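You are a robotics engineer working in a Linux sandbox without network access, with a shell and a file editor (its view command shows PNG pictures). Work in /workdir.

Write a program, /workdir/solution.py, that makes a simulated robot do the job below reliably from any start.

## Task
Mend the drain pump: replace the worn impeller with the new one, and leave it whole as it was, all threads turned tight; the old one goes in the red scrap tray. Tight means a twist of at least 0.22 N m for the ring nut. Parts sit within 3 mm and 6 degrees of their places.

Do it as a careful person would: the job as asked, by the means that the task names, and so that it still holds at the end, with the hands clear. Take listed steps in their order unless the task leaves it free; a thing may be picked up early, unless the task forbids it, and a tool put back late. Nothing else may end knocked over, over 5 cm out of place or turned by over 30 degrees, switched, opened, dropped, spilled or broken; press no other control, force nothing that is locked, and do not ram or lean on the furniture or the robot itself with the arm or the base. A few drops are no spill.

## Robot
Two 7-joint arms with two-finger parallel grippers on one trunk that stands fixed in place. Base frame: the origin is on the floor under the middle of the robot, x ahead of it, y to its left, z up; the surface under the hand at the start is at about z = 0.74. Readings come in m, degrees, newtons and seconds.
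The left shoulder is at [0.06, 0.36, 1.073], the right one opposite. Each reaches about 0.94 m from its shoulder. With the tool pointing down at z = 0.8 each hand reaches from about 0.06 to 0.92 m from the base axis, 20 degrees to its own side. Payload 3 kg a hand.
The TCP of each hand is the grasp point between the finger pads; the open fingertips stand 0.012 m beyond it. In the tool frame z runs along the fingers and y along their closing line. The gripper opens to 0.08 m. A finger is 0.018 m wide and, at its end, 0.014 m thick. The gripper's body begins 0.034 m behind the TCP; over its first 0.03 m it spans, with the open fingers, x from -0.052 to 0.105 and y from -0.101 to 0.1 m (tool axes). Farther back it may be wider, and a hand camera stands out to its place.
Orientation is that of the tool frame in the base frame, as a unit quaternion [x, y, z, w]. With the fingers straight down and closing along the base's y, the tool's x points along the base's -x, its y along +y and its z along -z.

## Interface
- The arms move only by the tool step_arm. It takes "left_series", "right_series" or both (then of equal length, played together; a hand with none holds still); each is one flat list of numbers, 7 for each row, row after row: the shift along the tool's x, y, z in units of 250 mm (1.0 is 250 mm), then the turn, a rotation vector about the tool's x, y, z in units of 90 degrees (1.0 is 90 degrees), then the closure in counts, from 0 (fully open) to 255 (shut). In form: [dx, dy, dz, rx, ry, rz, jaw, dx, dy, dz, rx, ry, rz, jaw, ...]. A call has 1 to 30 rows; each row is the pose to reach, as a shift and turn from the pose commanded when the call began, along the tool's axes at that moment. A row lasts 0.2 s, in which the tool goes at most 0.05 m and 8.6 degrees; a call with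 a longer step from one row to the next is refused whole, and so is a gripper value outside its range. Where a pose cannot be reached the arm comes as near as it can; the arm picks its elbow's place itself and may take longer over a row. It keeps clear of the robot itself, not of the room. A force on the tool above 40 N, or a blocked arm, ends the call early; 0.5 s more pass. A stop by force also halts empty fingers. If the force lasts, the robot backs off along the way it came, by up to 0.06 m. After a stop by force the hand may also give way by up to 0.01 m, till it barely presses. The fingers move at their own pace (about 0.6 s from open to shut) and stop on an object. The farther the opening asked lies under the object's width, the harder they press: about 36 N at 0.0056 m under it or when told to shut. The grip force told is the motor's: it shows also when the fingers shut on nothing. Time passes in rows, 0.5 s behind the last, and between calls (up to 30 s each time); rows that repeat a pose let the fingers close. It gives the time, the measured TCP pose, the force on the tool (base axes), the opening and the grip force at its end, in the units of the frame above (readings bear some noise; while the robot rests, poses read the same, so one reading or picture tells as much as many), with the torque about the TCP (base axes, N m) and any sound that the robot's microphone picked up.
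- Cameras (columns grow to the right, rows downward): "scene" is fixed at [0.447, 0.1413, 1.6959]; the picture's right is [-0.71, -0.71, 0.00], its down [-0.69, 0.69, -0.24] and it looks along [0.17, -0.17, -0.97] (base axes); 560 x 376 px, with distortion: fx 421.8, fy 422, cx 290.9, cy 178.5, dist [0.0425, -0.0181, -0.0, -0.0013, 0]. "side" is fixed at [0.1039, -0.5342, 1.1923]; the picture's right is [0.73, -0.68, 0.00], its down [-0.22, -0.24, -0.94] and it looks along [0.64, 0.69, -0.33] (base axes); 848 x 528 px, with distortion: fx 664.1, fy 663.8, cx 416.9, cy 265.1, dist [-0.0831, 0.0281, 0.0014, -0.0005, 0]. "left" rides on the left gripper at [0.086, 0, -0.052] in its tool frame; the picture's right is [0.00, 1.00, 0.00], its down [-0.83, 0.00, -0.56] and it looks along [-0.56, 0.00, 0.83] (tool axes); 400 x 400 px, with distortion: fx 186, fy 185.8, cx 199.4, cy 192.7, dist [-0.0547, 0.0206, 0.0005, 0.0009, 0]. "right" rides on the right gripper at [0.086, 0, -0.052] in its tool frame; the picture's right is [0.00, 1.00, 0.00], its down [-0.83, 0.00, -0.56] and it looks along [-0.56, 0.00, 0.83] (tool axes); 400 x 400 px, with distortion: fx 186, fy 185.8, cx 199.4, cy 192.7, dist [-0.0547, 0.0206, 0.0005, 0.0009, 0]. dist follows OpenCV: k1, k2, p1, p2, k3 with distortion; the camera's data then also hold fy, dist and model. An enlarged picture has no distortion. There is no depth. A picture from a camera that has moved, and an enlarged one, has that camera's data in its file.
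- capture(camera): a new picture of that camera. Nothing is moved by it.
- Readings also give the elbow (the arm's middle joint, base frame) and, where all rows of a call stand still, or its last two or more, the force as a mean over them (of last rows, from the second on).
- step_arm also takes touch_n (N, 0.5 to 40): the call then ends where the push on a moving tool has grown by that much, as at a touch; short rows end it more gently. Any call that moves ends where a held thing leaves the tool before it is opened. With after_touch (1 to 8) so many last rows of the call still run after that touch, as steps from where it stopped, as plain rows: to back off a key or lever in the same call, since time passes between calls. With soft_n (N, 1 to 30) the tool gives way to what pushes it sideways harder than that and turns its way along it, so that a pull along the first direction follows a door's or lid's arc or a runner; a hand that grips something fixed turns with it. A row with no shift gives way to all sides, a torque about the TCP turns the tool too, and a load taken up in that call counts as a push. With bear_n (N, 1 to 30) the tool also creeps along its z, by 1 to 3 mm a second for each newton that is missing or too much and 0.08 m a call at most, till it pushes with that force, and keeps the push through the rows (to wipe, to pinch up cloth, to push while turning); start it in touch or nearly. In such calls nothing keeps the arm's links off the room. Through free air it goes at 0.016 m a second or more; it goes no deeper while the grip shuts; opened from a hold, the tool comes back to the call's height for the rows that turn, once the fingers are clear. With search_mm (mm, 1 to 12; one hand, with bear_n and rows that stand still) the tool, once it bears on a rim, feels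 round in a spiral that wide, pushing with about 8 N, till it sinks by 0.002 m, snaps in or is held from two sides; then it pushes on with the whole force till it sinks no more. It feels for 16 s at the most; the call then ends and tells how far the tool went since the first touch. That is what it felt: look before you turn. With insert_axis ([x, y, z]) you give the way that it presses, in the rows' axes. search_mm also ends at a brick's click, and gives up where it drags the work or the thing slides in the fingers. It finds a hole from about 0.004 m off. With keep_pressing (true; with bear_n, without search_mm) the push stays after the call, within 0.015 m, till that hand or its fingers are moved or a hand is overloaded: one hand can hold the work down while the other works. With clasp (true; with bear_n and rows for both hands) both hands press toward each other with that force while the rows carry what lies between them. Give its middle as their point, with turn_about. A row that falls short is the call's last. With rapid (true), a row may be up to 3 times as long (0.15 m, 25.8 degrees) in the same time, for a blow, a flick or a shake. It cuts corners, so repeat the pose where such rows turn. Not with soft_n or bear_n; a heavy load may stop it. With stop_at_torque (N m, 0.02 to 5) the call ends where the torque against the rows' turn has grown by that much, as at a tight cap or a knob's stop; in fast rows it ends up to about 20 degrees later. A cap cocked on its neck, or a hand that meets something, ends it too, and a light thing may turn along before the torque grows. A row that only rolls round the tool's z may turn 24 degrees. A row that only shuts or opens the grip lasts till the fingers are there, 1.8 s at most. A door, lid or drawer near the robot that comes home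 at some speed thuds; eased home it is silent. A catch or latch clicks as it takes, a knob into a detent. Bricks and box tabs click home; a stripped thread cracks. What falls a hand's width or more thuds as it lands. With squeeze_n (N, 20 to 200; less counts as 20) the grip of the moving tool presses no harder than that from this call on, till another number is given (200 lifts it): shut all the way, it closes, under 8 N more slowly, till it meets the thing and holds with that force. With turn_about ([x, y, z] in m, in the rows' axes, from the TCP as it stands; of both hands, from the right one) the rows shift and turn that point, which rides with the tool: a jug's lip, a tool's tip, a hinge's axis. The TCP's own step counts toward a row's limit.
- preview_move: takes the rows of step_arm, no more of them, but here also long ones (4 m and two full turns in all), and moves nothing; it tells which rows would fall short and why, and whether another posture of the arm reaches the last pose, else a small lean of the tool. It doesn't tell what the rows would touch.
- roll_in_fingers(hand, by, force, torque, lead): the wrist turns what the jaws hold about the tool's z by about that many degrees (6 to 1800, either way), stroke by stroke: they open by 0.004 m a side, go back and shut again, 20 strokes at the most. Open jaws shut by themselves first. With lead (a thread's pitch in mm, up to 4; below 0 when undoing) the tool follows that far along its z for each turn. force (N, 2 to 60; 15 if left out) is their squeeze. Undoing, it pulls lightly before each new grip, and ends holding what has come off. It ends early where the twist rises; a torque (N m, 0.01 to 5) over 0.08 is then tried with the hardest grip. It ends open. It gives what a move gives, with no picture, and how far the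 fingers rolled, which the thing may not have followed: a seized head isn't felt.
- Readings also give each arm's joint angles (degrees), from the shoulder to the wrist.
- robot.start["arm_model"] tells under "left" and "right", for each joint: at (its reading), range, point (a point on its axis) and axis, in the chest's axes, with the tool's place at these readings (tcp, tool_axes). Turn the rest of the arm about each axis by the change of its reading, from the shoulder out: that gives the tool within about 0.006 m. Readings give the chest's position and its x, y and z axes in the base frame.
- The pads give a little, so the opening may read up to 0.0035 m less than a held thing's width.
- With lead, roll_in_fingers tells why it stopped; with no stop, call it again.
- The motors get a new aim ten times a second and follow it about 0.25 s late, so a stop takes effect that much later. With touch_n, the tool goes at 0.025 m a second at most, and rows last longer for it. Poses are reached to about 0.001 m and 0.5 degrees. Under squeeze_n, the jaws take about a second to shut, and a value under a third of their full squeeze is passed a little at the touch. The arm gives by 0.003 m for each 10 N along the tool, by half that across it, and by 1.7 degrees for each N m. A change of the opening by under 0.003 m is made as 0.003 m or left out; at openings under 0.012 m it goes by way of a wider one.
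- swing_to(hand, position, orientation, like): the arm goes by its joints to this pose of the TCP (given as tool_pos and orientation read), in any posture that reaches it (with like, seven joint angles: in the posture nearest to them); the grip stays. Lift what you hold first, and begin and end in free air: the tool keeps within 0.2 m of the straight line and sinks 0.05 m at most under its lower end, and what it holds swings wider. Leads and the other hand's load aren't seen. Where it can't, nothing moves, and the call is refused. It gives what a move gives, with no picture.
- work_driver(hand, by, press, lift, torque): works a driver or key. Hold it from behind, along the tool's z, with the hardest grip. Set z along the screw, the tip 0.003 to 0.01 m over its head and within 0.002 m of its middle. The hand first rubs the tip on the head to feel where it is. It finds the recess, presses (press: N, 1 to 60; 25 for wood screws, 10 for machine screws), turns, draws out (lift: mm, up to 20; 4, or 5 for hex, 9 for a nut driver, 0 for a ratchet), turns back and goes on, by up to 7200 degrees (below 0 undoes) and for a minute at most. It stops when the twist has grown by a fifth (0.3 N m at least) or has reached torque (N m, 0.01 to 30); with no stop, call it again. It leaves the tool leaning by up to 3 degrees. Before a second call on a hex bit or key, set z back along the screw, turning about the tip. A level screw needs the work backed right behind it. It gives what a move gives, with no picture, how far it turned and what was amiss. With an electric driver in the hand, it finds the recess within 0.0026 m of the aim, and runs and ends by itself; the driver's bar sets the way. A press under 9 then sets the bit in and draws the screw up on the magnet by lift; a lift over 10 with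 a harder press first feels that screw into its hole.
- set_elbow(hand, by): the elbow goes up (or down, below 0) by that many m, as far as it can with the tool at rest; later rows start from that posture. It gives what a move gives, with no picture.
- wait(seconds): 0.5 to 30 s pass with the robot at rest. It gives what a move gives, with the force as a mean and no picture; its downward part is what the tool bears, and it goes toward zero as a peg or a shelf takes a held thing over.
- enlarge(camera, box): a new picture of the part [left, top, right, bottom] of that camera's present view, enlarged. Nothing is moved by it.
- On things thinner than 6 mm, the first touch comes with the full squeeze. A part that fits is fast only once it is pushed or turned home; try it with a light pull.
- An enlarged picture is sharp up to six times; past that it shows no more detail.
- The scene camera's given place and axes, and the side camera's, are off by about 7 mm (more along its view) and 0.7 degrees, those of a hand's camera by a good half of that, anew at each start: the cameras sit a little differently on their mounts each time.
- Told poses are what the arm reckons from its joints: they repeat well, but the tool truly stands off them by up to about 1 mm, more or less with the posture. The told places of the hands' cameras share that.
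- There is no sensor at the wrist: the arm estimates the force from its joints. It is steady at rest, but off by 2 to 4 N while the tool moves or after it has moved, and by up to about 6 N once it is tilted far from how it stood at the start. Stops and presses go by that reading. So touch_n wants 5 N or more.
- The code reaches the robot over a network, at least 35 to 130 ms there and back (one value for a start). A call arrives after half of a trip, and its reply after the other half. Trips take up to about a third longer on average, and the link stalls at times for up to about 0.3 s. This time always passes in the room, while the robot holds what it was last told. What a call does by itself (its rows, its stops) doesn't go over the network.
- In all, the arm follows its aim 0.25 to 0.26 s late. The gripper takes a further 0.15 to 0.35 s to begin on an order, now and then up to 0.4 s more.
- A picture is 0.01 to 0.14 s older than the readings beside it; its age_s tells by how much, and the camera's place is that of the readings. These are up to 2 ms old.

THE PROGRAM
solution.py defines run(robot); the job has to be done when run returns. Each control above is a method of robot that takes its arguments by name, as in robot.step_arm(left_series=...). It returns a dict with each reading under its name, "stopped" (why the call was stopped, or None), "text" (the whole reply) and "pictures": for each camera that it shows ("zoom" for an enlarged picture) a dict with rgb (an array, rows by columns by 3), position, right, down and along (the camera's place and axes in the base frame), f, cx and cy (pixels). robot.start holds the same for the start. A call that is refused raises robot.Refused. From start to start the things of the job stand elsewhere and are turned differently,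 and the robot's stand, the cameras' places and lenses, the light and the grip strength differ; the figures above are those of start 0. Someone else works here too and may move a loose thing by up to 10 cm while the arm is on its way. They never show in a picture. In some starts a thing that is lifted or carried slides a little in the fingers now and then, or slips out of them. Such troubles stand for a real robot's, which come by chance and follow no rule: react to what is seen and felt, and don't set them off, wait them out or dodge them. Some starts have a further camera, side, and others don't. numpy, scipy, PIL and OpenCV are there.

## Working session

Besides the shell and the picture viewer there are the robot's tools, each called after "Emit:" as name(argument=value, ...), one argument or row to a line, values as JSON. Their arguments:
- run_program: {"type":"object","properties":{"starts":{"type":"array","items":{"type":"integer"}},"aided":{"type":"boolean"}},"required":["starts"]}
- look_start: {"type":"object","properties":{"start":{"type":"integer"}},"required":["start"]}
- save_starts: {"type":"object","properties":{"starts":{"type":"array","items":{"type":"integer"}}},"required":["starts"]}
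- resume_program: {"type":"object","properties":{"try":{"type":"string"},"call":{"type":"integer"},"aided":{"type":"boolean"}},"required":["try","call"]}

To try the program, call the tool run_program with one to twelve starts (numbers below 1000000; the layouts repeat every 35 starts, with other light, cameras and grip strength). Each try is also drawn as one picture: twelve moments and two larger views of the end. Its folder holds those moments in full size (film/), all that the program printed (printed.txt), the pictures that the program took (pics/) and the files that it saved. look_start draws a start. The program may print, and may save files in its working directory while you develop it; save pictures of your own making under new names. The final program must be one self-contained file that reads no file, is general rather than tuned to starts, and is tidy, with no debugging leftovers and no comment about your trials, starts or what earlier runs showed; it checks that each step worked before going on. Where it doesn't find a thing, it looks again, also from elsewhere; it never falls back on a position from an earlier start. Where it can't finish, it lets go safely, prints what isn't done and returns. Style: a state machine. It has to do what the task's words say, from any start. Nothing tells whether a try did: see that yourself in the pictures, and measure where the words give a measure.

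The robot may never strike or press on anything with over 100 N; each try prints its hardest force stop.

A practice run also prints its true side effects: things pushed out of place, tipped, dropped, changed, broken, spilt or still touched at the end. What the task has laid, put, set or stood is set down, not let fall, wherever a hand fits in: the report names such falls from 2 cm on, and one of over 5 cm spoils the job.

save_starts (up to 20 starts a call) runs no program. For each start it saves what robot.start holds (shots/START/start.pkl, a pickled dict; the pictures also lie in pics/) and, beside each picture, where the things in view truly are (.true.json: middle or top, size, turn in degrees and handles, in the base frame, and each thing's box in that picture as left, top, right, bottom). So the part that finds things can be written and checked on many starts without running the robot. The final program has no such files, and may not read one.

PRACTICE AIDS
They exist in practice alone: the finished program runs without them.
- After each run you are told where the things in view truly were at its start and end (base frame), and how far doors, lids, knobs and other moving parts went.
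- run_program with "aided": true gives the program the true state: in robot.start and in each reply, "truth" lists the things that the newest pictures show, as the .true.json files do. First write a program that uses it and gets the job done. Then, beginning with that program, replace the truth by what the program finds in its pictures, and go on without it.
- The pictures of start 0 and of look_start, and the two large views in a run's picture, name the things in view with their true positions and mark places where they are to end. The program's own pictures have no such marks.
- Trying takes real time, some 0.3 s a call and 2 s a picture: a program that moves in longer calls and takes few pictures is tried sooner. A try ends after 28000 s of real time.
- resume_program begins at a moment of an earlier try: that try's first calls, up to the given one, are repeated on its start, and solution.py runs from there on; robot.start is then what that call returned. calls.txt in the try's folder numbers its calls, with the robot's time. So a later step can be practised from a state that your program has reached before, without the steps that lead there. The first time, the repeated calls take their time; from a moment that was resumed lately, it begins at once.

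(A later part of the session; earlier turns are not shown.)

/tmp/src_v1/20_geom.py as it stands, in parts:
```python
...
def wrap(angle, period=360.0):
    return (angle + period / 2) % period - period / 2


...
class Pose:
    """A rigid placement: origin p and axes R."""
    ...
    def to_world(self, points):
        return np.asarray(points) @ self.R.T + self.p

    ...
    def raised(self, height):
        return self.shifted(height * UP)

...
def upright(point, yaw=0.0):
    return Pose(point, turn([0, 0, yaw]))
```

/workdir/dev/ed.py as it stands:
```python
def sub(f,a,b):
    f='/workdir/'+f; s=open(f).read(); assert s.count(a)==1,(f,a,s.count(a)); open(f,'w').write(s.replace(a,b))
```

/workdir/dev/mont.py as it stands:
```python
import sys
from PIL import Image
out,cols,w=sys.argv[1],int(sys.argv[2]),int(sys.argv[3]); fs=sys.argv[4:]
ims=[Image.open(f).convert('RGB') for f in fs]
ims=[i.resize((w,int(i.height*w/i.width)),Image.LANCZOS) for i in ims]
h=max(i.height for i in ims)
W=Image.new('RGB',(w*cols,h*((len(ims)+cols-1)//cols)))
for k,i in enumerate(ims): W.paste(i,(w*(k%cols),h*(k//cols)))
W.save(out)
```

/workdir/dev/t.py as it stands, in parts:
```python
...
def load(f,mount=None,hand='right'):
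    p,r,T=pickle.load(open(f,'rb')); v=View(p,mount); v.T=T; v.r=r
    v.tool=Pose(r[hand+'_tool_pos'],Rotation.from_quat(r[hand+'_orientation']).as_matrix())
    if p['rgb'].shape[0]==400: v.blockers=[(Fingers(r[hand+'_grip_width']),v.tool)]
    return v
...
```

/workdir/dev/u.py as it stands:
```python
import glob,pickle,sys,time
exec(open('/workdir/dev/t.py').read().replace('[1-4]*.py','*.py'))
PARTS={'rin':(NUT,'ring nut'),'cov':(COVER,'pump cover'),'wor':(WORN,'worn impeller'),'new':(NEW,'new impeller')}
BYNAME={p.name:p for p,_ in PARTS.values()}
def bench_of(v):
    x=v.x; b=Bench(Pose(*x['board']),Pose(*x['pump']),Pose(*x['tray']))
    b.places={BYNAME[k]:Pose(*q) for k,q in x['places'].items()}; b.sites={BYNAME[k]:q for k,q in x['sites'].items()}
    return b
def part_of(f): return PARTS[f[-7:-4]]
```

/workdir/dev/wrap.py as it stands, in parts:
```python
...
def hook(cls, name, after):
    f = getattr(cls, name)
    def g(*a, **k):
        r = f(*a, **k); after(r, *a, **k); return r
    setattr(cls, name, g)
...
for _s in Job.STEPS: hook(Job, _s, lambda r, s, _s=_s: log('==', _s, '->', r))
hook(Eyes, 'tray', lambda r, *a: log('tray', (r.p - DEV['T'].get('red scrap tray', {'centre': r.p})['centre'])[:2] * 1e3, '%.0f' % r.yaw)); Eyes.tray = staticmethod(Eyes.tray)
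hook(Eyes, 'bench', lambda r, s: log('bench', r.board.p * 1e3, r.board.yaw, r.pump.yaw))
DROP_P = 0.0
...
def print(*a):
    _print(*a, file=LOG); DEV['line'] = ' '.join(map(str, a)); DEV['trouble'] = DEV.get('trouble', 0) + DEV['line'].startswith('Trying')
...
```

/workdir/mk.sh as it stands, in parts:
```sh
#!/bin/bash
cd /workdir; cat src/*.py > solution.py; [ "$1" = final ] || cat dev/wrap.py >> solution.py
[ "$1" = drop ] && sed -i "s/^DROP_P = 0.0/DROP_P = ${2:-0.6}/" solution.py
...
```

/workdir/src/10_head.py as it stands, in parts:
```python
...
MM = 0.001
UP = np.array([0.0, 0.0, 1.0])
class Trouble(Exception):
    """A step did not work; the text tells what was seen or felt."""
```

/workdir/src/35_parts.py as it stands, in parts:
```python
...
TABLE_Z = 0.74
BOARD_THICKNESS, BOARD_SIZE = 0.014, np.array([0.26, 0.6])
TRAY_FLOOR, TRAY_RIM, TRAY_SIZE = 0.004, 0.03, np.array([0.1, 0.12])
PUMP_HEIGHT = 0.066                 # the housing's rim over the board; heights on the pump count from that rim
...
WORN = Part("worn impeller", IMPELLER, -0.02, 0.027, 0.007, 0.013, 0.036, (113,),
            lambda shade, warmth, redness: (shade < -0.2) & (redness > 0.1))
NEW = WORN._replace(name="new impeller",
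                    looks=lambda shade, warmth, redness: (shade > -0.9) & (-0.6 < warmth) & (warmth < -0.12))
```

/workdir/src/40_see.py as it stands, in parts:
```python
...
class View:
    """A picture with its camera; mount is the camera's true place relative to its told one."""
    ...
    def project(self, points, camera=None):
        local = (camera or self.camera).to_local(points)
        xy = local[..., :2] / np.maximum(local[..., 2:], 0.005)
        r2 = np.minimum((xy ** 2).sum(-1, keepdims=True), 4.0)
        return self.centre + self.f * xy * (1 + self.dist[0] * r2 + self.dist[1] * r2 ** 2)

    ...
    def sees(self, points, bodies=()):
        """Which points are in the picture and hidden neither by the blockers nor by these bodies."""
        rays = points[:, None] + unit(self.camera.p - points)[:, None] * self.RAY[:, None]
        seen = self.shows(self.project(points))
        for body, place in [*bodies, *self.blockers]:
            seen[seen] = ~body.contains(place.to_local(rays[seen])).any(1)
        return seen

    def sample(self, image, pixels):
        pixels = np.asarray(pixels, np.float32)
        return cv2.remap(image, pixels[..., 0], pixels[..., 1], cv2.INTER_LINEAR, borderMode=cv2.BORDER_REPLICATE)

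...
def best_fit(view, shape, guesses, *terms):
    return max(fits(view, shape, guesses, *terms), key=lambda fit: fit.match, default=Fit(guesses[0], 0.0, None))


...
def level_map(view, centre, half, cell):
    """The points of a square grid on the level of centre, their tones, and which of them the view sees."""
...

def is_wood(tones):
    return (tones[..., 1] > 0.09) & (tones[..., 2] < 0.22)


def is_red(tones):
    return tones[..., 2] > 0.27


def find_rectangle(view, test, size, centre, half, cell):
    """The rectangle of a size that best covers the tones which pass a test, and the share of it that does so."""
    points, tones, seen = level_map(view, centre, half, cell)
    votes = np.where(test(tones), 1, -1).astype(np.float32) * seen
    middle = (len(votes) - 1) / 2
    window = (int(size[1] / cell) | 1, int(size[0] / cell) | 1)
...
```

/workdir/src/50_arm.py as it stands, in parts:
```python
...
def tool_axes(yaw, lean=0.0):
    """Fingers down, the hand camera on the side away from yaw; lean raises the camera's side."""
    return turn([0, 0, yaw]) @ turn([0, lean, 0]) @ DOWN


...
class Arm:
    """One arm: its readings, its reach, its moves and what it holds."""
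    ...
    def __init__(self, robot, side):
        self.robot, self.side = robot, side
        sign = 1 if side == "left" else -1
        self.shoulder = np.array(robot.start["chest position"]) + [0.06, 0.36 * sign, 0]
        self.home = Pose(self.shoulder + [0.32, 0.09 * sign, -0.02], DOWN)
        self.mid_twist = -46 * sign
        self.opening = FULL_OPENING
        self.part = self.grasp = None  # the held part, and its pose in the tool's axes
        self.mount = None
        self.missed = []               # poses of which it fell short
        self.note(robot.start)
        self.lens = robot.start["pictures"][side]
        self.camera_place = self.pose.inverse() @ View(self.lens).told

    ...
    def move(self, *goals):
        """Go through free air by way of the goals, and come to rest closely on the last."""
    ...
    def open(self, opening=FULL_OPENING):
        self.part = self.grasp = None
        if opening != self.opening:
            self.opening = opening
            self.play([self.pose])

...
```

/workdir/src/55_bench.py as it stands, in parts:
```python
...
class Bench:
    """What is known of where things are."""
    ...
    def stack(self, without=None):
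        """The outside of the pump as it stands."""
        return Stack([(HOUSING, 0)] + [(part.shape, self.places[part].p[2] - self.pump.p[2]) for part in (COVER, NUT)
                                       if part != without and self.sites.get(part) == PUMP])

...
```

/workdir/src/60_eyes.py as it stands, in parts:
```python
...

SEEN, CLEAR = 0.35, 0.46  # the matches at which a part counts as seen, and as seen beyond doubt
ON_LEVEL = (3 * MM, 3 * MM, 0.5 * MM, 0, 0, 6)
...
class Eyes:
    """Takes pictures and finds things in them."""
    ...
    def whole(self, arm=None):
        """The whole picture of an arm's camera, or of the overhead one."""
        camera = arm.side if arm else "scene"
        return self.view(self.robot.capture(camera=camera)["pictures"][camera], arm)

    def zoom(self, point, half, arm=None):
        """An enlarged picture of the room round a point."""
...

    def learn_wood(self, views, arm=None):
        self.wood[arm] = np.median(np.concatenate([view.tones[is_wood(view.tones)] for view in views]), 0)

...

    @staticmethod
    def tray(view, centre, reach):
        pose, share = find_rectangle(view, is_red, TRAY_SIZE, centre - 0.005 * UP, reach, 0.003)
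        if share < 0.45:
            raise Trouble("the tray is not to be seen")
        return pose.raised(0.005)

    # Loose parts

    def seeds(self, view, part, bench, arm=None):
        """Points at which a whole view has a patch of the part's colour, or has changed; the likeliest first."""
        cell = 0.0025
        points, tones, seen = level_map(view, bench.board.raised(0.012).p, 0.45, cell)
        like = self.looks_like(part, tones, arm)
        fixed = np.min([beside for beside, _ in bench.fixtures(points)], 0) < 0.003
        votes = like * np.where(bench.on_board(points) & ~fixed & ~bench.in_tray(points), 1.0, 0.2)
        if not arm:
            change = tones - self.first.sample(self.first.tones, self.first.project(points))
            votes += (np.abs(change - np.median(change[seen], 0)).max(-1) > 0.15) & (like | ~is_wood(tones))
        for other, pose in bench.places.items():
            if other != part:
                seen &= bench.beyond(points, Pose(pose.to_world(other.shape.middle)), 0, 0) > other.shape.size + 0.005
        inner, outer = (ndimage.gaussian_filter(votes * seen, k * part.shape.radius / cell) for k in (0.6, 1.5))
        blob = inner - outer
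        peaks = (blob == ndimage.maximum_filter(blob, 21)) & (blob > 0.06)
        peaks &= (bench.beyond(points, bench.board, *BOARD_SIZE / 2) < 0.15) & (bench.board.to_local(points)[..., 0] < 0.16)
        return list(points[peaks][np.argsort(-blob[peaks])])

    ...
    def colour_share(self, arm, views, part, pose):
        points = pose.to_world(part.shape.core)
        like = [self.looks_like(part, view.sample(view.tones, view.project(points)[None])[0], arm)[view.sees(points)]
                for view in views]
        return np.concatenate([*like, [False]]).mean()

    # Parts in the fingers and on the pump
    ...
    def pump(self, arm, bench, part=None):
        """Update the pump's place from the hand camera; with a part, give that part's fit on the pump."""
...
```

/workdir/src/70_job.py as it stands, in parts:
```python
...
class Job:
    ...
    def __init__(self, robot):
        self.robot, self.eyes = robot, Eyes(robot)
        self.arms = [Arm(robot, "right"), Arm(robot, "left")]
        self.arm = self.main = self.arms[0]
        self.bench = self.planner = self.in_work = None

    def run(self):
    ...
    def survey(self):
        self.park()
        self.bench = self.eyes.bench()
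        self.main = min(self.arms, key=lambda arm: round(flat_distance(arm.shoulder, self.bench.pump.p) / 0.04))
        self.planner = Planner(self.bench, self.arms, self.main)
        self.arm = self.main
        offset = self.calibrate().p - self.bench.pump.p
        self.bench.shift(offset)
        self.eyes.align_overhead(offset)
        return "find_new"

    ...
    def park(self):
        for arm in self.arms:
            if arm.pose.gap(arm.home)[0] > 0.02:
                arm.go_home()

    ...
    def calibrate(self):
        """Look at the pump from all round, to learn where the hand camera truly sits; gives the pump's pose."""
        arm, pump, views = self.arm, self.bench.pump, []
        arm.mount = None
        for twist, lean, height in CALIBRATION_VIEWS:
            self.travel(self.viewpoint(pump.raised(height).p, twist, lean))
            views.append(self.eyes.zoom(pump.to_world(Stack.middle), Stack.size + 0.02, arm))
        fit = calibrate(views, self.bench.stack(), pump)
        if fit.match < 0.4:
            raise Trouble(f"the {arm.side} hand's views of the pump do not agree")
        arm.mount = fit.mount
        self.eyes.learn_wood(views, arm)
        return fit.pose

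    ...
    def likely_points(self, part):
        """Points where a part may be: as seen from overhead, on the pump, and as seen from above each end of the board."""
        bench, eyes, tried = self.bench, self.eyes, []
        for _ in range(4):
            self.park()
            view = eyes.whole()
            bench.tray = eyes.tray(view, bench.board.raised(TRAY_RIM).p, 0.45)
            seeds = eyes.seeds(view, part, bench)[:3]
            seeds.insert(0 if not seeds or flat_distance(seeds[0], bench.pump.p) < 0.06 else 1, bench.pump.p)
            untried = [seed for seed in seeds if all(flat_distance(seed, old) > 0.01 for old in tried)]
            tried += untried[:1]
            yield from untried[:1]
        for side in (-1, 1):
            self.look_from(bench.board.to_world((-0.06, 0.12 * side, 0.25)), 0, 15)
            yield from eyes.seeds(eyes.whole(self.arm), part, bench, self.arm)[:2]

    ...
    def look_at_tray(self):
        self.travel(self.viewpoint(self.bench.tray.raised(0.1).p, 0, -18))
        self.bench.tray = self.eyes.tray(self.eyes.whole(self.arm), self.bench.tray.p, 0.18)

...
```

View /workdir/v/a.png

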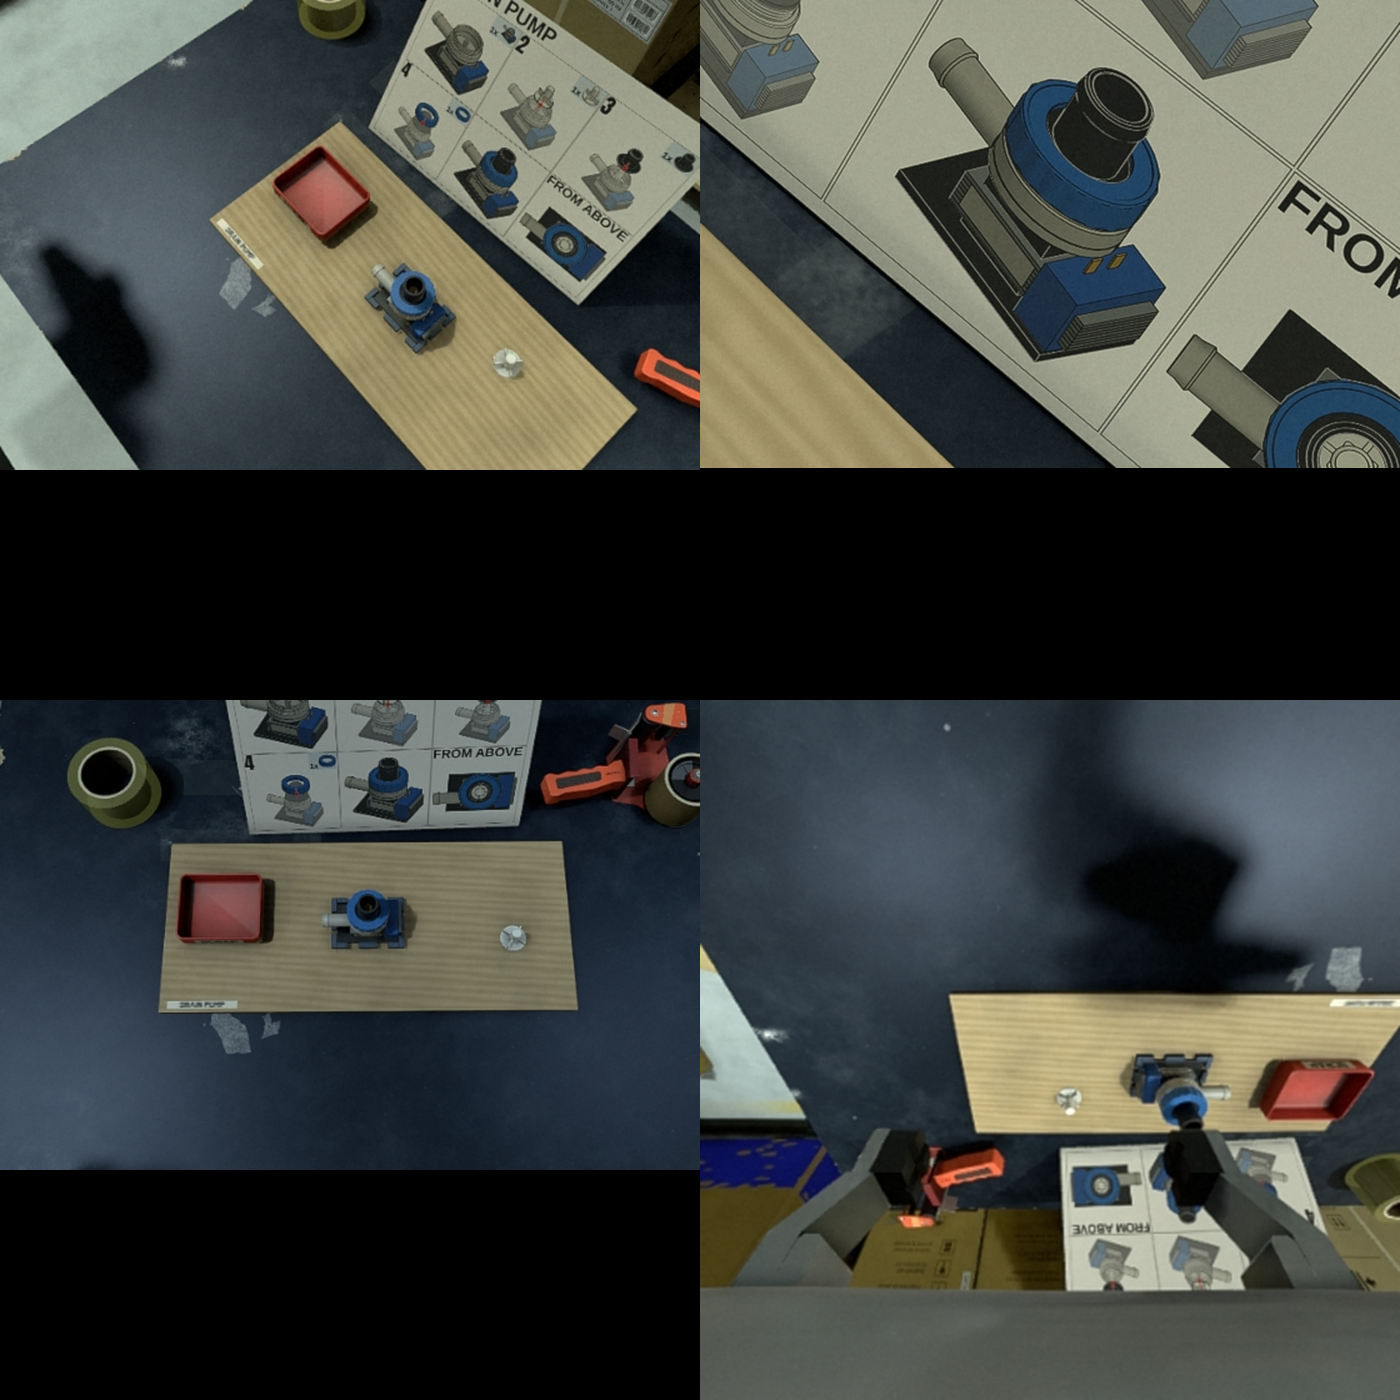

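Emit:
save_starts(
  starts=[40,1001,1002,1003,1004,1005,1006,1007,1008,1009,1010,1011,1012,1013,1014,1015,1016,1017,1018,1019],
)

```text
shots/40: start.pkl, pics/000_scene.true.json, pics/000_right.true.json, pics/000_left.true.json, pics/000_side.true.json
shots/1001: start.pkl, pics/000_scene.true.json, pics/000_right.true.json, pics/000_left.true.json, pics/000_side.true.json
shots/1002: start.pkl, pics/000_scene.true.json, pics/000_right.true.json, pics/000_left.true.json, pics/000_side.true.json
shots/1003: start.pkl, pics/000_scene.true.json, pics/000_right.true.json, pics/000_left.true.json, pics/000_side.true.json
shots/1004: start.pkl, pics/000_scene.true.json, pics/000_right.true.json, pics/000_left.true.json, pics/000_side.true.json
shots/1005: start.pkl, pics/000_scene.true.json, pics/000_right.true.json, pics/000_left.true.json, pics/000_side.true.json
shots/1006: start.pkl, pics/000_scene.true.json, pics/000_right.true.json, pics/000_left.true.json, pics/000_side.true.json
shots/1007: start.pkl, pics/000_scene.true.json, pics/000_right.true.json, pics/000_left.true.json, pics/000_side.true.json
shots/1008: start.pkl, pics/000_scene.true.json, pics/000_right.true.json, pics/000_left.true.json, pics/000_side.true.json
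shots/1009: start.pkl, pics/000_scene.true.json, pics/000_right.true.json, pics/000_left.true.json, pics/000_side.true.json
shots/1010: start.pkl, pics/000_scene.true.json, pics/000_right.true.json, pics/000_left.true.json, pics/000_side.true.json
shots/1011: start.pkl, pics/000_scene.true.json, pics/000_right.true.json, pics/000_left.true.json, pics/000_side.true.json
shots/1012: start.pkl, pics/000_scene.true.json, pics/000_right.true.json, pics/000_left.true.json, pics/000_side.true.json
shots/1013: start.pkl, pics/000_scene.true.json, pics/000_right.true.json, pics/000_left.true.json, pics/000_side.true.json
shots/1014: start.pkl, pics/000_scene.true.json, pics/000_right.true.json, pics/000_left.true.json, pics/000_side.true.json
shots/1015: start.pkl, pics/000_scene.true.json, pics/000_right.true.json, pics/000_left.true.json, pics/000_side.true.json
shots/1016: start.pkl, pics/000_scene.true.json, pics/000_right.true.json, pics/000_left.true.json, pics/000_side.true.json
shots/1017: start.pkl, pics/000_scene.true.json, pics/000_right.true.json, pics/000_left.true.json, pics/000_side.true.json
shots/1018: start.pkl, pics/000_scene.true.json, pics/000_right.true.json, pics/000_left.true.json, pics/000_side.true.json
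shots/1019: start.pkl, pics/000_scene.true.json, pics/000_right.true.json, pics/000_left.true.json, pics/000_side.true.json
```

```bash
cd /workdir && ls shots | wc -l && ls /tmp/bash_jobs.$UID | wc -l && cat shots/1001/pics/000_scene.true.json | head -c 700
```

```text
55
1
{"time_s": 0.0, "things": [{"name": "new impeller", "centre": [0.786, -0.059, 0.77], "size": [0.038, 0.038, 0.032], "yaw": 28.0, "tilt": 0, "foot_top_z": [0.754, 0.786], "box": [267, 135, 288, 156]}, {"name": "pump cover", "centre": [0.705, -0.05, 0.834], "size": [0.05, 0.05, 0.04], "yaw": -90.0, "tilt": 0, "foot_top_z": [0.814, 0.854], "box": [297, 163, 318, 184]}, {"name": "ring nut", "centre": [0.705, -0.05, 0.819], "size": [0.059, 0.059, 0.015], "yaw": -90.0, "tilt": 0, "foot_top_z": [0.812, 0.827], "box": [290, 156, 324, 191]}, {"name": "worn impeller", "centre": [0.705, -0.05, 0.816], "size": [0.038, 0.038, 0.032], "yaw": -90.0, "tilt": 0, "foot_top_z": [0.8, 0.832], "box": [301, 167, 
```

Emit:
save_starts(
  starts=[1020,1021,1022,1023,1024,1025,1026,1027,1028,1029,1030,1031,1032,1033,1034,1035,1036,1037,1038,1039],
)

```text
shots/1020: start.pkl, pics/000_scene.true.json, pics/000_right.true.json, pics/000_left.true.json, pics/000_side.true.json
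shots/1021: start.pkl, pics/000_scene.true.json, pics/000_right.true.json, pics/000_left.true.json, pics/000_side.true.json
shots/1022: start.pkl, pics/000_scene.true.json, pics/000_right.true.json, pics/000_left.true.json, pics/000_side.true.json
shots/1023: start.pkl, pics/000_scene.true.json, pics/000_right.true.json, pics/000_left.true.json, pics/000_side.true.json
shots/1024: start.pkl, pics/000_scene.true.json, pics/000_right.true.json, pics/000_left.true.json, pics/000_side.true.json
shots/1025: start.pkl, pics/000_scene.true.json, pics/000_right.true.json, pics/000_left.true.json, pics/000_side.true.json
shots/1026: start.pkl, pics/000_scene.true.json, pics/000_right.true.json, pics/000_left.true.json, pics/000_side.true.json
shots/1027: start.pkl, pics/000_scene.true.json, pics/000_right.true.json, pics/000_left.true.json, pics/000_side.true.json
shots/1028: start.pkl, pics/000_scene.true.json, pics/000_right.true.json, pics/000_left.true.json, pics/000_side.true.json
shots/1029: start.pkl, pics/000_scene.true.json, pics/000_right.true.json, pics/000_left.true.json, pics/000_side.true.json
shots/1030: start.pkl, pics/000_scene.true.json, pics/000_right.true.json, pics/000_left.true.json, pics/000_side.true.json
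shots/1031: start.pkl, pics/000_scene.true.json, pics/000_right.true.json, pics/000_left.true.json, pics/000_side.true.json
shots/1032: start.pkl, pics/000_scene.true.json, pics/000_right.true.json, pics/000_left.true.json, pics/000_side.true.json
shots/1033: start.pkl, pics/000_scene.true.json, pics/000_right.true.json, pics/000_left.true.json, pics/000_side.true.json
shots/1034: start.pkl, pics/000_scene.true.json, pics/000_right.true.json, pics/000_left.true.json, pics/000_side.true.json
shots/1035: start.pkl, pics/000_scene.true.json, pics/000_right.true.json, pics/000_left.true.json, pics/000_side.true.json
shots/1036: start.pkl, pics/000_scene.true.json, pics/000_right.true.json, pics/000_left.true.json, pics/000_side.true.json
shots/1037: start.pkl, pics/000_scene.true.json, pics/000_right.true.json, pics/000_left.true.json, pics/000_side.true.json
shots/1038: start.pkl, pics/000_scene.true.json, pics/000_right.true.json, pics/000_left.true.json, pics/000_side.true.json
shots/1039: start.pkl, pics/000_scene.true.json, pics/000_right.true.json, pics/000_left.true.json, pics/000_side.true.json
```

Emit:
save_starts(
  starts=[1040,1041,1042,1043,1044,1045,1046,1047,1048,1049,1050,1051,1052,1053,1054,1055,1056,1057,1058,1059],
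)

```text
shots/1040: start.pkl, pics/000_scene.true.json, pics/000_right.true.json, pics/000_left.true.json, pics/000_side.true.json
shots/1041: start.pkl, pics/000_scene.true.json, pics/000_right.true.json, pics/000_left.true.json, pics/000_side.true.json
shots/1042: start.pkl, pics/000_scene.true.json, pics/000_right.true.json, pics/000_left.true.json, pics/000_side.true.json
shots/1043: start.pkl, pics/000_scene.true.json, pics/000_right.true.json, pics/000_left.true.json, pics/000_side.true.json
shots/1044: start.pkl, pics/000_scene.true.json, pics/000_right.true.json, pics/000_left.true.json, pics/000_side.true.json
shots/1045: start.pkl, pics/000_scene.true.json, pics/000_right.true.json, pics/000_left.true.json, pics/000_side.true.json
shots/1046: start.pkl, pics/000_scene.true.json, pics/000_right.true.json, pics/000_left.true.json, pics/000_side.true.json
shots/1047: start.pkl, pics/000_scene.true.json, pics/000_right.true.json, pics/000_left.true.json, pics/000_side.true.json
shots/1048: start.pkl, pics/000_scene.true.json, pics/000_right.true.json, pics/000_left.true.json, pics/000_side.true.json
shots/1049: start.pkl, pics/000_scene.true.json, pics/000_right.true.json, pics/000_left.true.json, pics/000_side.true.json
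shots/1050: start.pkl, pics/000_scene.true.json, pics/000_right.true.json, pics/000_left.true.json, pics/000_side.true.json
shots/1051: start.pkl, pics/000_scene.true.json, pics/000_right.true.json, pics/000_left.true.json, pics/000_side.true.json
shots/1052: start.pkl, pics/000_scene.true.json, pics/000_right.true.json, pics/000_left.true.json, pics/000_side.true.json
shots/1053: start.pkl, pics/000_scene.true.json, pics/000_right.true.json, pics/000_left.true.json, pics/000_side.true.json
shots/1054: start.pkl, pics/000_scene.true.json, pics/000_right.true.json, pics/000_left.true.json, pics/000_side.true.json
shots/1055: start.pkl, pics/000_scene.true.json, pics/000_right.true.json, pics/000_left.true.json, pics/000_side.true.json
shots/1056: start.pkl, pics/000_scene.true.json, pics/000_right.true.json, pics/000_left.true.json, pics/000_side.true.json
shots/1057: start.pkl, pics/000_scene.true.json, pics/000_right.true.json, pics/000_left.true.json, pics/000_side.true.json
shots/1058: start.pkl, pics/000_scene.true.json, pics/000_right.true.json, pics/000_left.true.json, pics/000_side.true.json
shots/1059: start.pkl, pics/000_scene.true.json, pics/000_right.true.json, pics/000_left.true.json, pics/000_side.true.json
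```

Emit:
save_starts(
  starts=[1060,1061,1062,1063,1064,1065,1066,1067,1068,1069,1070,1071,1072,1073,1074,1075,1076,1077,1078,1079],
)

```text
shots/1060: start.pkl, pics/000_scene.true.json, pics/000_right.true.json, pics/000_left.true.json, pics/000_side.true.json
shots/1061: start.pkl, pics/000_scene.true.json, pics/000_right.true.json, pics/000_left.true.json, pics/000_side.true.json
shots/1062: start.pkl, pics/000_scene.true.json, pics/000_right.true.json, pics/000_left.true.json, pics/000_side.true.json
shots/1063: start.pkl, pics/000_scene.true.json, pics/000_right.true.json, pics/000_left.true.json, pics/000_side.true.json
shots/1064: start.pkl, pics/000_scene.true.json, pics/000_right.true.json, pics/000_left.true.json, pics/000_side.true.json
shots/1065: start.pkl, pics/000_scene.true.json, pics/000_right.true.json, pics/000_left.true.json, pics/000_side.true.json
shots/1066: start.pkl, pics/000_scene.true.json, pics/000_right.true.json, pics/000_left.true.json, pics/000_side.true.json
shots/1067: start.pkl, pics/000_scene.true.json, pics/000_right.true.json, pics/000_left.true.json, pics/000_side.true.json
shots/1068: start.pkl, pics/000_scene.true.json, pics/000_right.true.json, pics/000_left.true.json, pics/000_side.true.json
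shots/1069: start.pkl, pics/000_scene.true.json, pics/000_right.true.json, pics/000_left.true.json, pics/000_side.true.json
shots/1070: start.pkl, pics/000_scene.true.json, pics/000_right.true.json, pics/000_left.true.json, pics/000_side.true.json
shots/1071: start.pkl, pics/000_scene.true.json, pics/000_right.true.json, pics/000_left.true.json, pics/000_side.true.json
shots/1072: start.pkl, pics/000_scene.true.json, pics/000_right.true.json, pics/000_left.true.json, pics/000_side.true.json
shots/1073: start.pkl, pics/000_scene.true.json, pics/000_right.true.json, pics/000_left.true.json, pics/000_side.true.json
shots/1074: start.pkl, pics/000_scene.true.json, pics/000_right.true.json, pics/000_left.true.json, pics/000_side.true.json
shots/1075: start.pkl, pics/000_scene.true.json, pics/000_right.true.json, pics/000_left.true.json, pics/000_side.true.json
shots/1076: start.pkl, pics/000_scene.true.json, pics/000_right.true.json, pics/000_left.true.json, pics/000_side.true.json
shots/1077: start.pkl, pics/000_scene.true.json, pics/000_right.true.json, pics/000_left.true.json, pics/000_side.true.json
shots/1078: start.pkl, pics/000_scene.true.json, pics/000_right.true.json, pics/000_left.true.json, pics/000_side.true.json
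shots/1079: start.pkl, pics/000_scene.true.json, pics/000_right.true.json, pics/000_left.true.json, pics/000_side.true.json
```

```bash
cd /workdir && python3 dev/mont.py v/a.png 8 230 $(for s in $(seq 1001 1064); do echo shots/$s/pics/000_scene.png; done) && cat > dev/b1.py <<'EOF'
exec(open('/workdir/dev/u.py').read())
import json,os
def shot(s):
    S=pickle.load(open(f'/workdir/shots/{s}/start.pkl','rb'))
    T={}
    for c in S['pictures']:
        for t in json.load(open(f'/workdir/shots/{s}/pics/000_{c}.true.json'))['things']: T[t['name']]=t
    return S,T
ALL=sorted(map(int,os.listdir('/workdir/shots')))
if __name__=='__main__':
    rows=[]
    for s in ALL:
        S,T=shot(s); v=View(S['pictures']['scene']); b=np.array(T['ring nut']['centre']); b[2]=.754
        def tone(p,h=.012): 
            _,t,seen=level_map(v,np.array(p,float),h,.003); return np.median(t[seen],0) if seen.any() else np.full(3,np.nan)
        wood=np.nanmedian([tone(b+[x,y,0]) for x in(-.1,.1) for y in (-.2,-.1,0,.1)],0)
        rows.append([*wood,*tone(b+[.02,.215,.004]),*tone(b+[.2,0,.05],.05),*np.nanmedian([tone(b+[-.18,y,-.014]) for y in (-.2,0,.2)],0),b[0],b[1],T['drain pump board']['yaw']])
    rows=np.array(rows); np.set_printoptions(precision=2)
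    print('wood,tray,sheet,table'); print(np.nanpercentile(rows,[0,5,50,95,100],axis=0))
    print('tray-wood,sheet-wood,table-wood');print(np.nanpercentile(rows[:,3:12]-np.tile(rows[:,:3],3),[0,5,50,95,100],axis=0))
EOF
python3 dev/b1.py 2>&1 | grep -v -i warn
```

```text
Traceback (most recent call last):
  File "/workdir/dev/b1.py", line 17, in <module>
    rows.append([*wood,*tone(b+[.02,.215,.004]),*tone(b+[.2,0,.05],.05),*np.nanmedian([tone(b+[-.18,y,-.014]) for y in (-.2,0,.2)],0),b[0],b[1],T['drain pump board']['yaw']])
                                                                                                                                                ~^^^^^^^^^^^^^^^^^^^^
KeyError: 'drain pump board'
```

View /workdir/v/a.png

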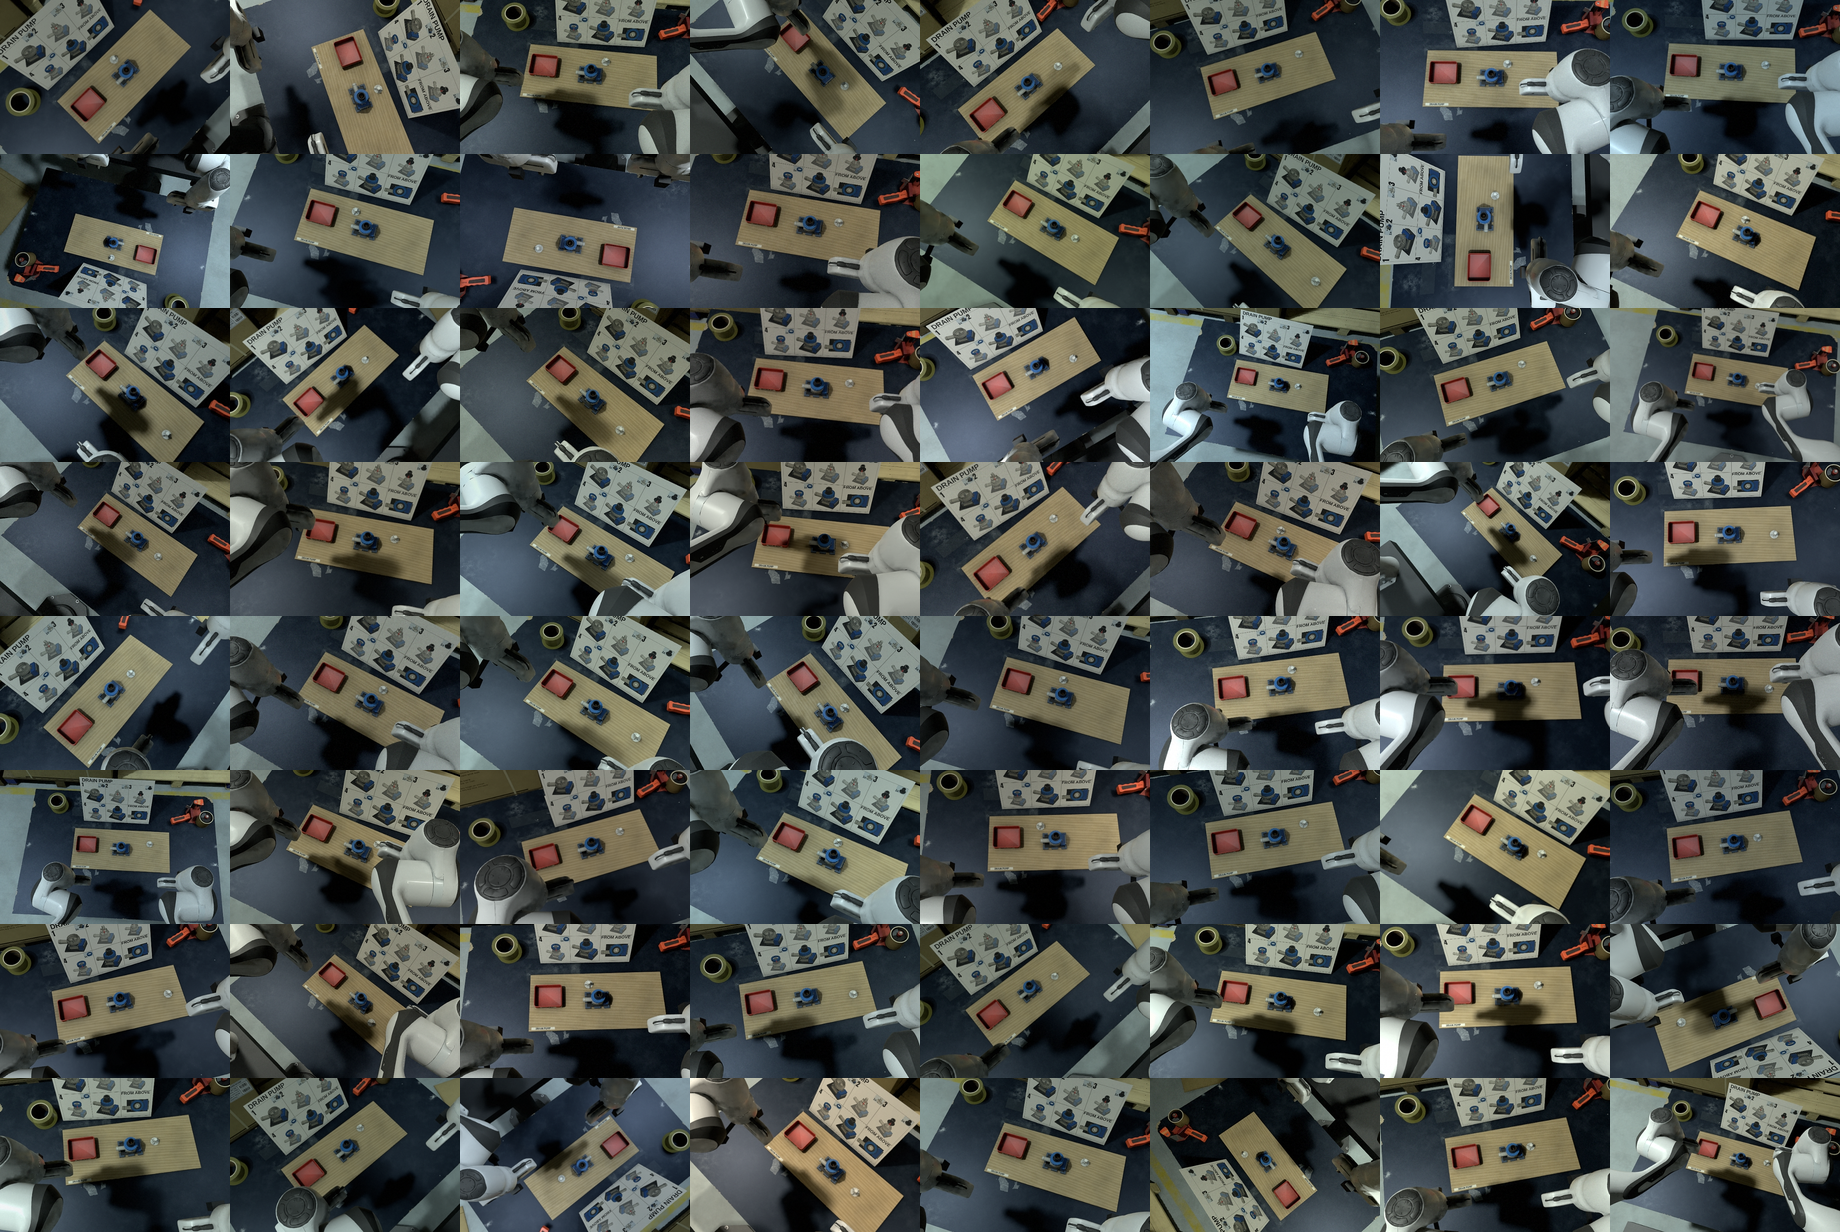

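```bash
cd /workdir && sed -i "s/T\['drain pump board'\]\['yaw'\]/T['ring nut']['yaw']/" dev/b1.py && python3 dev/b1.py 2>&1 | grep -v -i warn
```

```text
wood,tray,sheet,table
[[  4.38   0.16  -0.04   2.6    0.    -0.08   3.92  -0.23  -0.15   2.3   -0.64  -0.37   0.66  -0.15 -90.  ]
 [  4.68   0.23   0.     4.44   0.42   0.41   4.08  -0.13  -0.13   2.78  -0.5   -0.27   0.66  -0.11 -90.  ]
 [  4.81   0.33   0.05   4.7    0.6    0.53   4.58   0.01  -0.06   3.84  -0.26  -0.16   0.7   -0.05 -90.  ]
 [  4.96   0.42   0.1    4.96   0.78   0.66   4.95   0.11  -0.01   4.71  -0.07  -0.07   0.81   0.05 -90.  ]
 [  5.12   0.51   0.16   5.01   0.82   0.72   5.15   0.2    0.06   4.93   0.02  -0.     0.81   0.05 -90.  ]]
tray-wood,sheet-wood,table-wood
[[-2.25 -0.28 -0.11 -0.8  -0.52 -0.21 -2.59 -0.93 -0.4 ]
 [-0.32  0.14  0.37 -0.67 -0.37 -0.15 -1.92 -0.8  -0.32]
 [-0.11  0.25  0.47 -0.25 -0.32 -0.11 -0.95 -0.62 -0.21]
 [ 0.07  0.42  0.61  0.14 -0.29 -0.1  -0.17 -0.39 -0.13]
 [ 0.32  0.49  0.65  0.34 -0.29 -0.09  0.05 -0.3  -0.07]]
```

```bash
cd /workdir && cat > /tmp/e.py <<'EOF'
exec(open('/workdir/dev/ed.py').read())
import re
S='src/40_see.py'; E='src/60_eyes.py'; J='src/70_job.py'; P='src/35_parts.py'; A='src/50_arm.py'
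sub(S,'''def is_wood(tones):
    return (tones[..., 1] > 0.09) & (tones[..., 2] < 0.22)


def is_red(tones):
    return tones[..., 2] > 0.27


def find_rectangle(view, test, size, centre, half, cell):
    """The rectangle of a size that best covers the tones which pass a test, and the share of it that does so."""
    points, tones, seen = level_map(view, centre, half, cell)
    votes = np.where(test(tones), 1, -1).astype(np.float32) * seen
''','''def find_rectangle(votes, size, centre, cell):
    """The rectangle of a size that has the best mean vote on a grid about centre, and that mean."""
''')
sub(P,'''NEW = WORN._replace(name="new impeller",
                    looks=lambda shade, warmth, redness: (shade > -0.9) & (-0.6 < warmth) & (warmth < -0.12))
''','''NEW = WORN._replace(name="new impeller",
                    looks=lambda shade, warmth, redness: (shade > -0.9) & (-0.6 < warmth) & (warmth < -0.12))


def is_wood(shade, warmth, redness):
    return (warmth > -0.2) & (redness < 0.17)


def is_red(shade, warmth, redness):
    return redness > 0.2

''')
s=open('/workdir/'+E).read()
a=s.index('    def learn_wood'); b=s.index('    # Loose parts')
s=s[:a]+'''    def learn_wood(self, samples, arm):
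        """Take the warmest of many tones from round the board for its wood, to which all colours are compared."""
        tones = np.concatenate([sample.reshape(-1, 3) for sample in samples])
        self.wood[arm] = np.median(tones[tones[:, 1] > np.percentile(tones[:, 1], 86) - 0.15], 0)

    def looks_like(self, test, tones, arm):
        return test(*np.moveaxis(tones - self.wood[arm], -1, 0))

    # The bench

    def work_view(self, arm):
        """A whole view of the work, from which its camera learns the board's wood."""
        view = self.whole(arm)
        _, tones, seen = level_map(view, WORK_CENTRE, 0.3, 0.005)
        self.learn_wood([tones[seen]], arm)
        return view

    def bench(self, arm):
        """The board, the closed pump and the tray, as an arm's camera or else the overhead one shows them."""
        self.scene_mount = None
        self.first = self.work_view(None)
        view = self.work_view(arm) if arm else self.first
        board, share = self.rectangle(view, arm, is_wood, BOARD_SIZE, WORK_CENTRE, 0.55, 0.005)
        if share < 0.25:
            raise Trouble("the board is not to be seen")
        bench = Bench(board, board.raised(PUMP_HEIGHT), self.tray(view, arm, board.raised(TRAY_RIM).p, 0.45))
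        view = self.zoom(bench.pump.p, 0.08, arm)
        fit = best_fit(view, bench.stack(), [bench.pump], 0.05, ON_LEVEL[:2] + (0,) * 4)
        if fit.match < 0.2:
            raise Trouble("the pump is not to be seen on the board")
        outlet, coil = (level_map(view, fit.pose.to_world((0, y, -0.02)), 0.005, MM)[1] for y in (0.042, -0.042))
        flipped = outlet[..., 1].mean() < coil[..., 1].mean()
        return Bench(board, fit.pose @ upright((0, 0, 0), 180 * flipped), bench.tray)

    def align_overhead(self, offset):
        """Make the overhead camera agree with the hand camera, which sees things at this offset."""
        self.scene_mount = Pose(self.first.told.R.T @ offset)
        self.first.camera = self.first.told @ self.scene_mount

    def rectangle(self, view, arm, test, size, centre, reach, cell):
        _, tones, seen = level_map(view, centre, reach, cell)
        return find_rectangle(np.where(self.looks_like(test, tones, arm), 1, -1).astype(np.float32) * seen,
                              size, centre, cell)

    def tray(self, view, arm, centre, reach):
        pose, share = self.rectangle(view, arm, is_red, TRAY_SIZE, centre - 0.005 * UP, reach, 0.003)
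        if share < 0.45:
            raise Trouble("the tray is not to be seen")
        return pose.raised(0.005)

'''+s[b:]
open('/workdir/'+E,'w').write(s)
sub(E,'like = self.looks_like(part, tones, arm)','like = self.looks_like(part.looks, tones, arm)')
sub(E,'''            votes += (np.abs(change - np.median(change[seen], 0)).max(-1) > 0.15) & (like | ~is_wood(tones))
''','''            changed = np.abs(change - np.median(change[seen], 0)).max(-1) > 0.15
            votes += changed & (like | ~self.looks_like(is_wood, tones, arm))
''')
sub(E,'''        like = [self.looks_like(part, view.sample(view.tones, view.project(points)[None])[0], arm)[view.sees(points)]
                for view in views]
        return np.concatenate([*like, [False]]).mean()
''','''        tones = np.concatenate([view.sample(view.tones, view.project(points)[None])[0][view.sees(points)] for view in views])
        return self.looks_like(part.looks, tones, arm).sum() / (len(tones) + 1)
''')
sub(E,'''SEEN, CLEAR =''','''WORK_CENTRE = np.array([0.68, 0, TABLE_Z + BOARD_THICKNESS])  # the middle of what both arms reach
SEEN, CLEAR =''')
sub(J,'''        self.park()
        self.bench = self.eyes.bench()
''','''        """Find the bench from overhead or, once that has failed, with one hand's camera or the other's."""
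        self.park()
        lookout = next(self.lookouts)
        if lookout:
            lookout.move(lookout.lookout)
        self.bench = self.eyes.bench(lookout)
        self.park()
''')
sub(J,'''        self.eyes.align_overhead(offset)
''','''        if not lookout:
            self.eyes.align_overhead(offset)
''')
sub(J,'''        self.bench = self.planner = self.in_work = None
''','''        self.lookouts = itertools.cycle([None, *self.arms])
        self.bench = self.planner = self.in_work = None
''')
sub(J,'self.eyes.learn_wood(views, arm)','self.eyes.learn_wood([view.tones for view in views], arm)')
sub(J,'eyes.tray(view, bench.board','eyes.tray(view, None, bench.board')
sub(J,'self.eyes.tray(self.eyes.whole(self.arm), self.bench.tray.p, 0.18)','self.eyes.tray(self.eyes.whole(self.arm), self.arm, self.bench.tray.p, 0.18)')
sub(A,'''        self.mid_twist =''','''        self.lookout = Pose(self.shoulder + [0.42, -0.3 * sign, 0.02], tool_axes(0, 10))
        self.mid_twist =''')
sub('dev/wrap.py','; Eyes.tray = staticmethod(Eyes.tray)','')
sub('dev/wrap.py',"hook(Eyes, 'bench', lambda r, s:","hook(Eyes, 'bench', lambda r, s, arm:")
EOF
python3 /tmp/e.py && cat > dev/b2.py <<'EOF'
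exec(open('/workdir/dev/b1.py').read().split("if __name__")[0])
from multiprocessing import Pool
class R:
    def __init__(s,S): s.start=S
    def capture(s,camera): return s.start
def one(a):
    s,cam=a
    S,T=shot(s); e=Eyes(R(S)); arm=None if cam=='scene' else Arm(e.robot,cam)
    v=e.work_view(arm); b=np.array(T['ring nut']['centre']); b[2]=.754
    board,share=e.rectangle(v,arm,is_wood,BOARD_SIZE,WORK_CENTRE,.55,.005)
    tray,ts=e.rectangle(v,arm,is_red,TRAY_SIZE,board.raised(.025).p,.45,.003)
    def tone(p,h=.012): 
        _,t,seen=level_map(v,np.array(p,float),h,.003); return np.median(t[seen],0) if seen.any() else np.full(3,np.nan)
    wood=np.nanmedian([tone(b+[x,y,0]) for x in(-.1,.1) for y in (-.2,-.1,0,.1)],0)
    return [s,*(board.p-b)[:2]*1e3,board.yaw,share,*(tray.p-b-[.02,.215,0])[:2]*1e3,tray.yaw,ts,*(e.wood[arm]-wood)]
if __name__=='__main__':
  np.set_printoptions(precision=2,linewidth=200)
  for cam in ('scene','right','left'):
    r=np.array(Pool(8).map(one,[(s,cam) for s in ALL])); print(cam); print(np.nanpercentile(r[:,1:],[0,5,50,95,100],axis=0))
    bad=(np.hypot(r[:,1],r[:,2])>30)|(abs(r[:,3])>4)|(np.hypot(r[:,5],r[:,6])>30); print(bad.sum(), r[bad][:6,:9])
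EOF
nproc; OMP_NUM_THREADS=1 python3 dev/b2.py 2>&1 | grep -v -i warn
```

```text
2
scene
[[ -21.2  -585.41   -1.5     0.03  -25.   -639.35  -90.      0.     -0.13   -0.01   -0.  ]
 [ -15.    -15.      0.      0.19  -15.   -121.22    0.      0.57   -0.08   -0.01   -0.  ]
 [   0.      0.      0.      0.57    0.55   -4.      0.      0.93   -0.02    0.      0.  ]
 [  15.     16.5     0.      0.62  215.24   10.9    22.35    0.96    0.03    0.01    0.  ]
 [ 558.52  414.88   66.      0.64  624.21  649.88   78.      0.97    0.31    0.03    0.01]]
10 [[   6.      0.    -10.      0.      0.5   237.35 -612.02   63.      0.49]
 [  13.    558.52  414.88   66.      0.15  379.52  649.88  -90.      0.  ]
 [  18.      5.     30.      0.      0.58    6.     25.      0.      0.94]
 [  25.     10.      0.      0.      0.43  233.52 -605.66   57.      0.41]
 [1030.     -5.     75.      0.      0.06   -4.      4.      0.      0.96]
 [1039.      0.     -5.      0.      0.61  232.02 -639.35   64.5     0.52]]
right
[[ -15.    -15.     -1.5     0.35  -16.68 -623.68  -13.5     0.36   -0.22   -0.01   -0.  ]
 [ -10.    -10.      0.      0.42   -7.83 -610.3    -7.5     0.57   -0.14   -0.01   -0.  ]
 [  -5.     -5.      0.      0.5     2.71  -10.      0.      0.96   -0.02    0.      0.  ]
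 [   5.      5.      0.      0.55  225.03   10.3    10.95    0.99    0.07    0.01    0.  ]
 [  10.      5.      1.5     0.58  254.67   18.     69.      0.99    0.36    0.01    0.02]]
46 [[   0.      0.      0.      0.      0.5   193.   -611.      0.      0.47]
 [   1.     -5.      0.      0.      0.49  226.97 -574.63    6.      0.88]
 [   2.     -5.      5.      0.      0.46  188.03 -543.56    6.      0.91]
 [   5.      0.    -10.      0.      0.52  178.18 -574.63   -4.5     0.76]
 [   6.     -5.      5.      0.      0.42  212.53 -547.02    6.      0.85]
 [   8.    -15.      0.      0.      0.52  196.   -542.      0.      0.94]]
left
[[-366.97 -389.55  -90.      0.    -10.11 -554.04  -82.5     0.     -1.14   -0.01   -0.  ]
 [ -10.    -10.     -1.5     0.22   -9.     -9.     -1.95    0.44   -0.17   -0.01   -0.  ]
 [   0.      0.      0.      0.39   -1.     -2.      0.      0.94   -0.01    0.      0.  ]
 [ 476.34  497.3     0.      0.52    8.9     3.      0.      0.96    0.18    0.02    0.01]
 [ 567.98  650.     84.      0.55  894.59  748.83    0.      0.98    0.52    0.32    0.08]]
11 [[  13.    510.    625.      0.      0.24    6.08   -3.31   -4.5     0.09]
 [  14.    480.    515.    -90.      0.25    7.83   -6.27   -1.5     0.46]
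 [  20.   -366.97 -166.93  -78.      0.      0.03   -0.93    0.      0.94]
 [1003.    567.98  430.1    84.      0.22  894.59  748.83  -78.      0.  ]
 [1009.    365.    650.      0.      0.26   -7.98   13.32  -82.5     0.65]
 [1021.      5.      0.      0.      0.54  205.47 -554.04  -19.5     0.97]]
```

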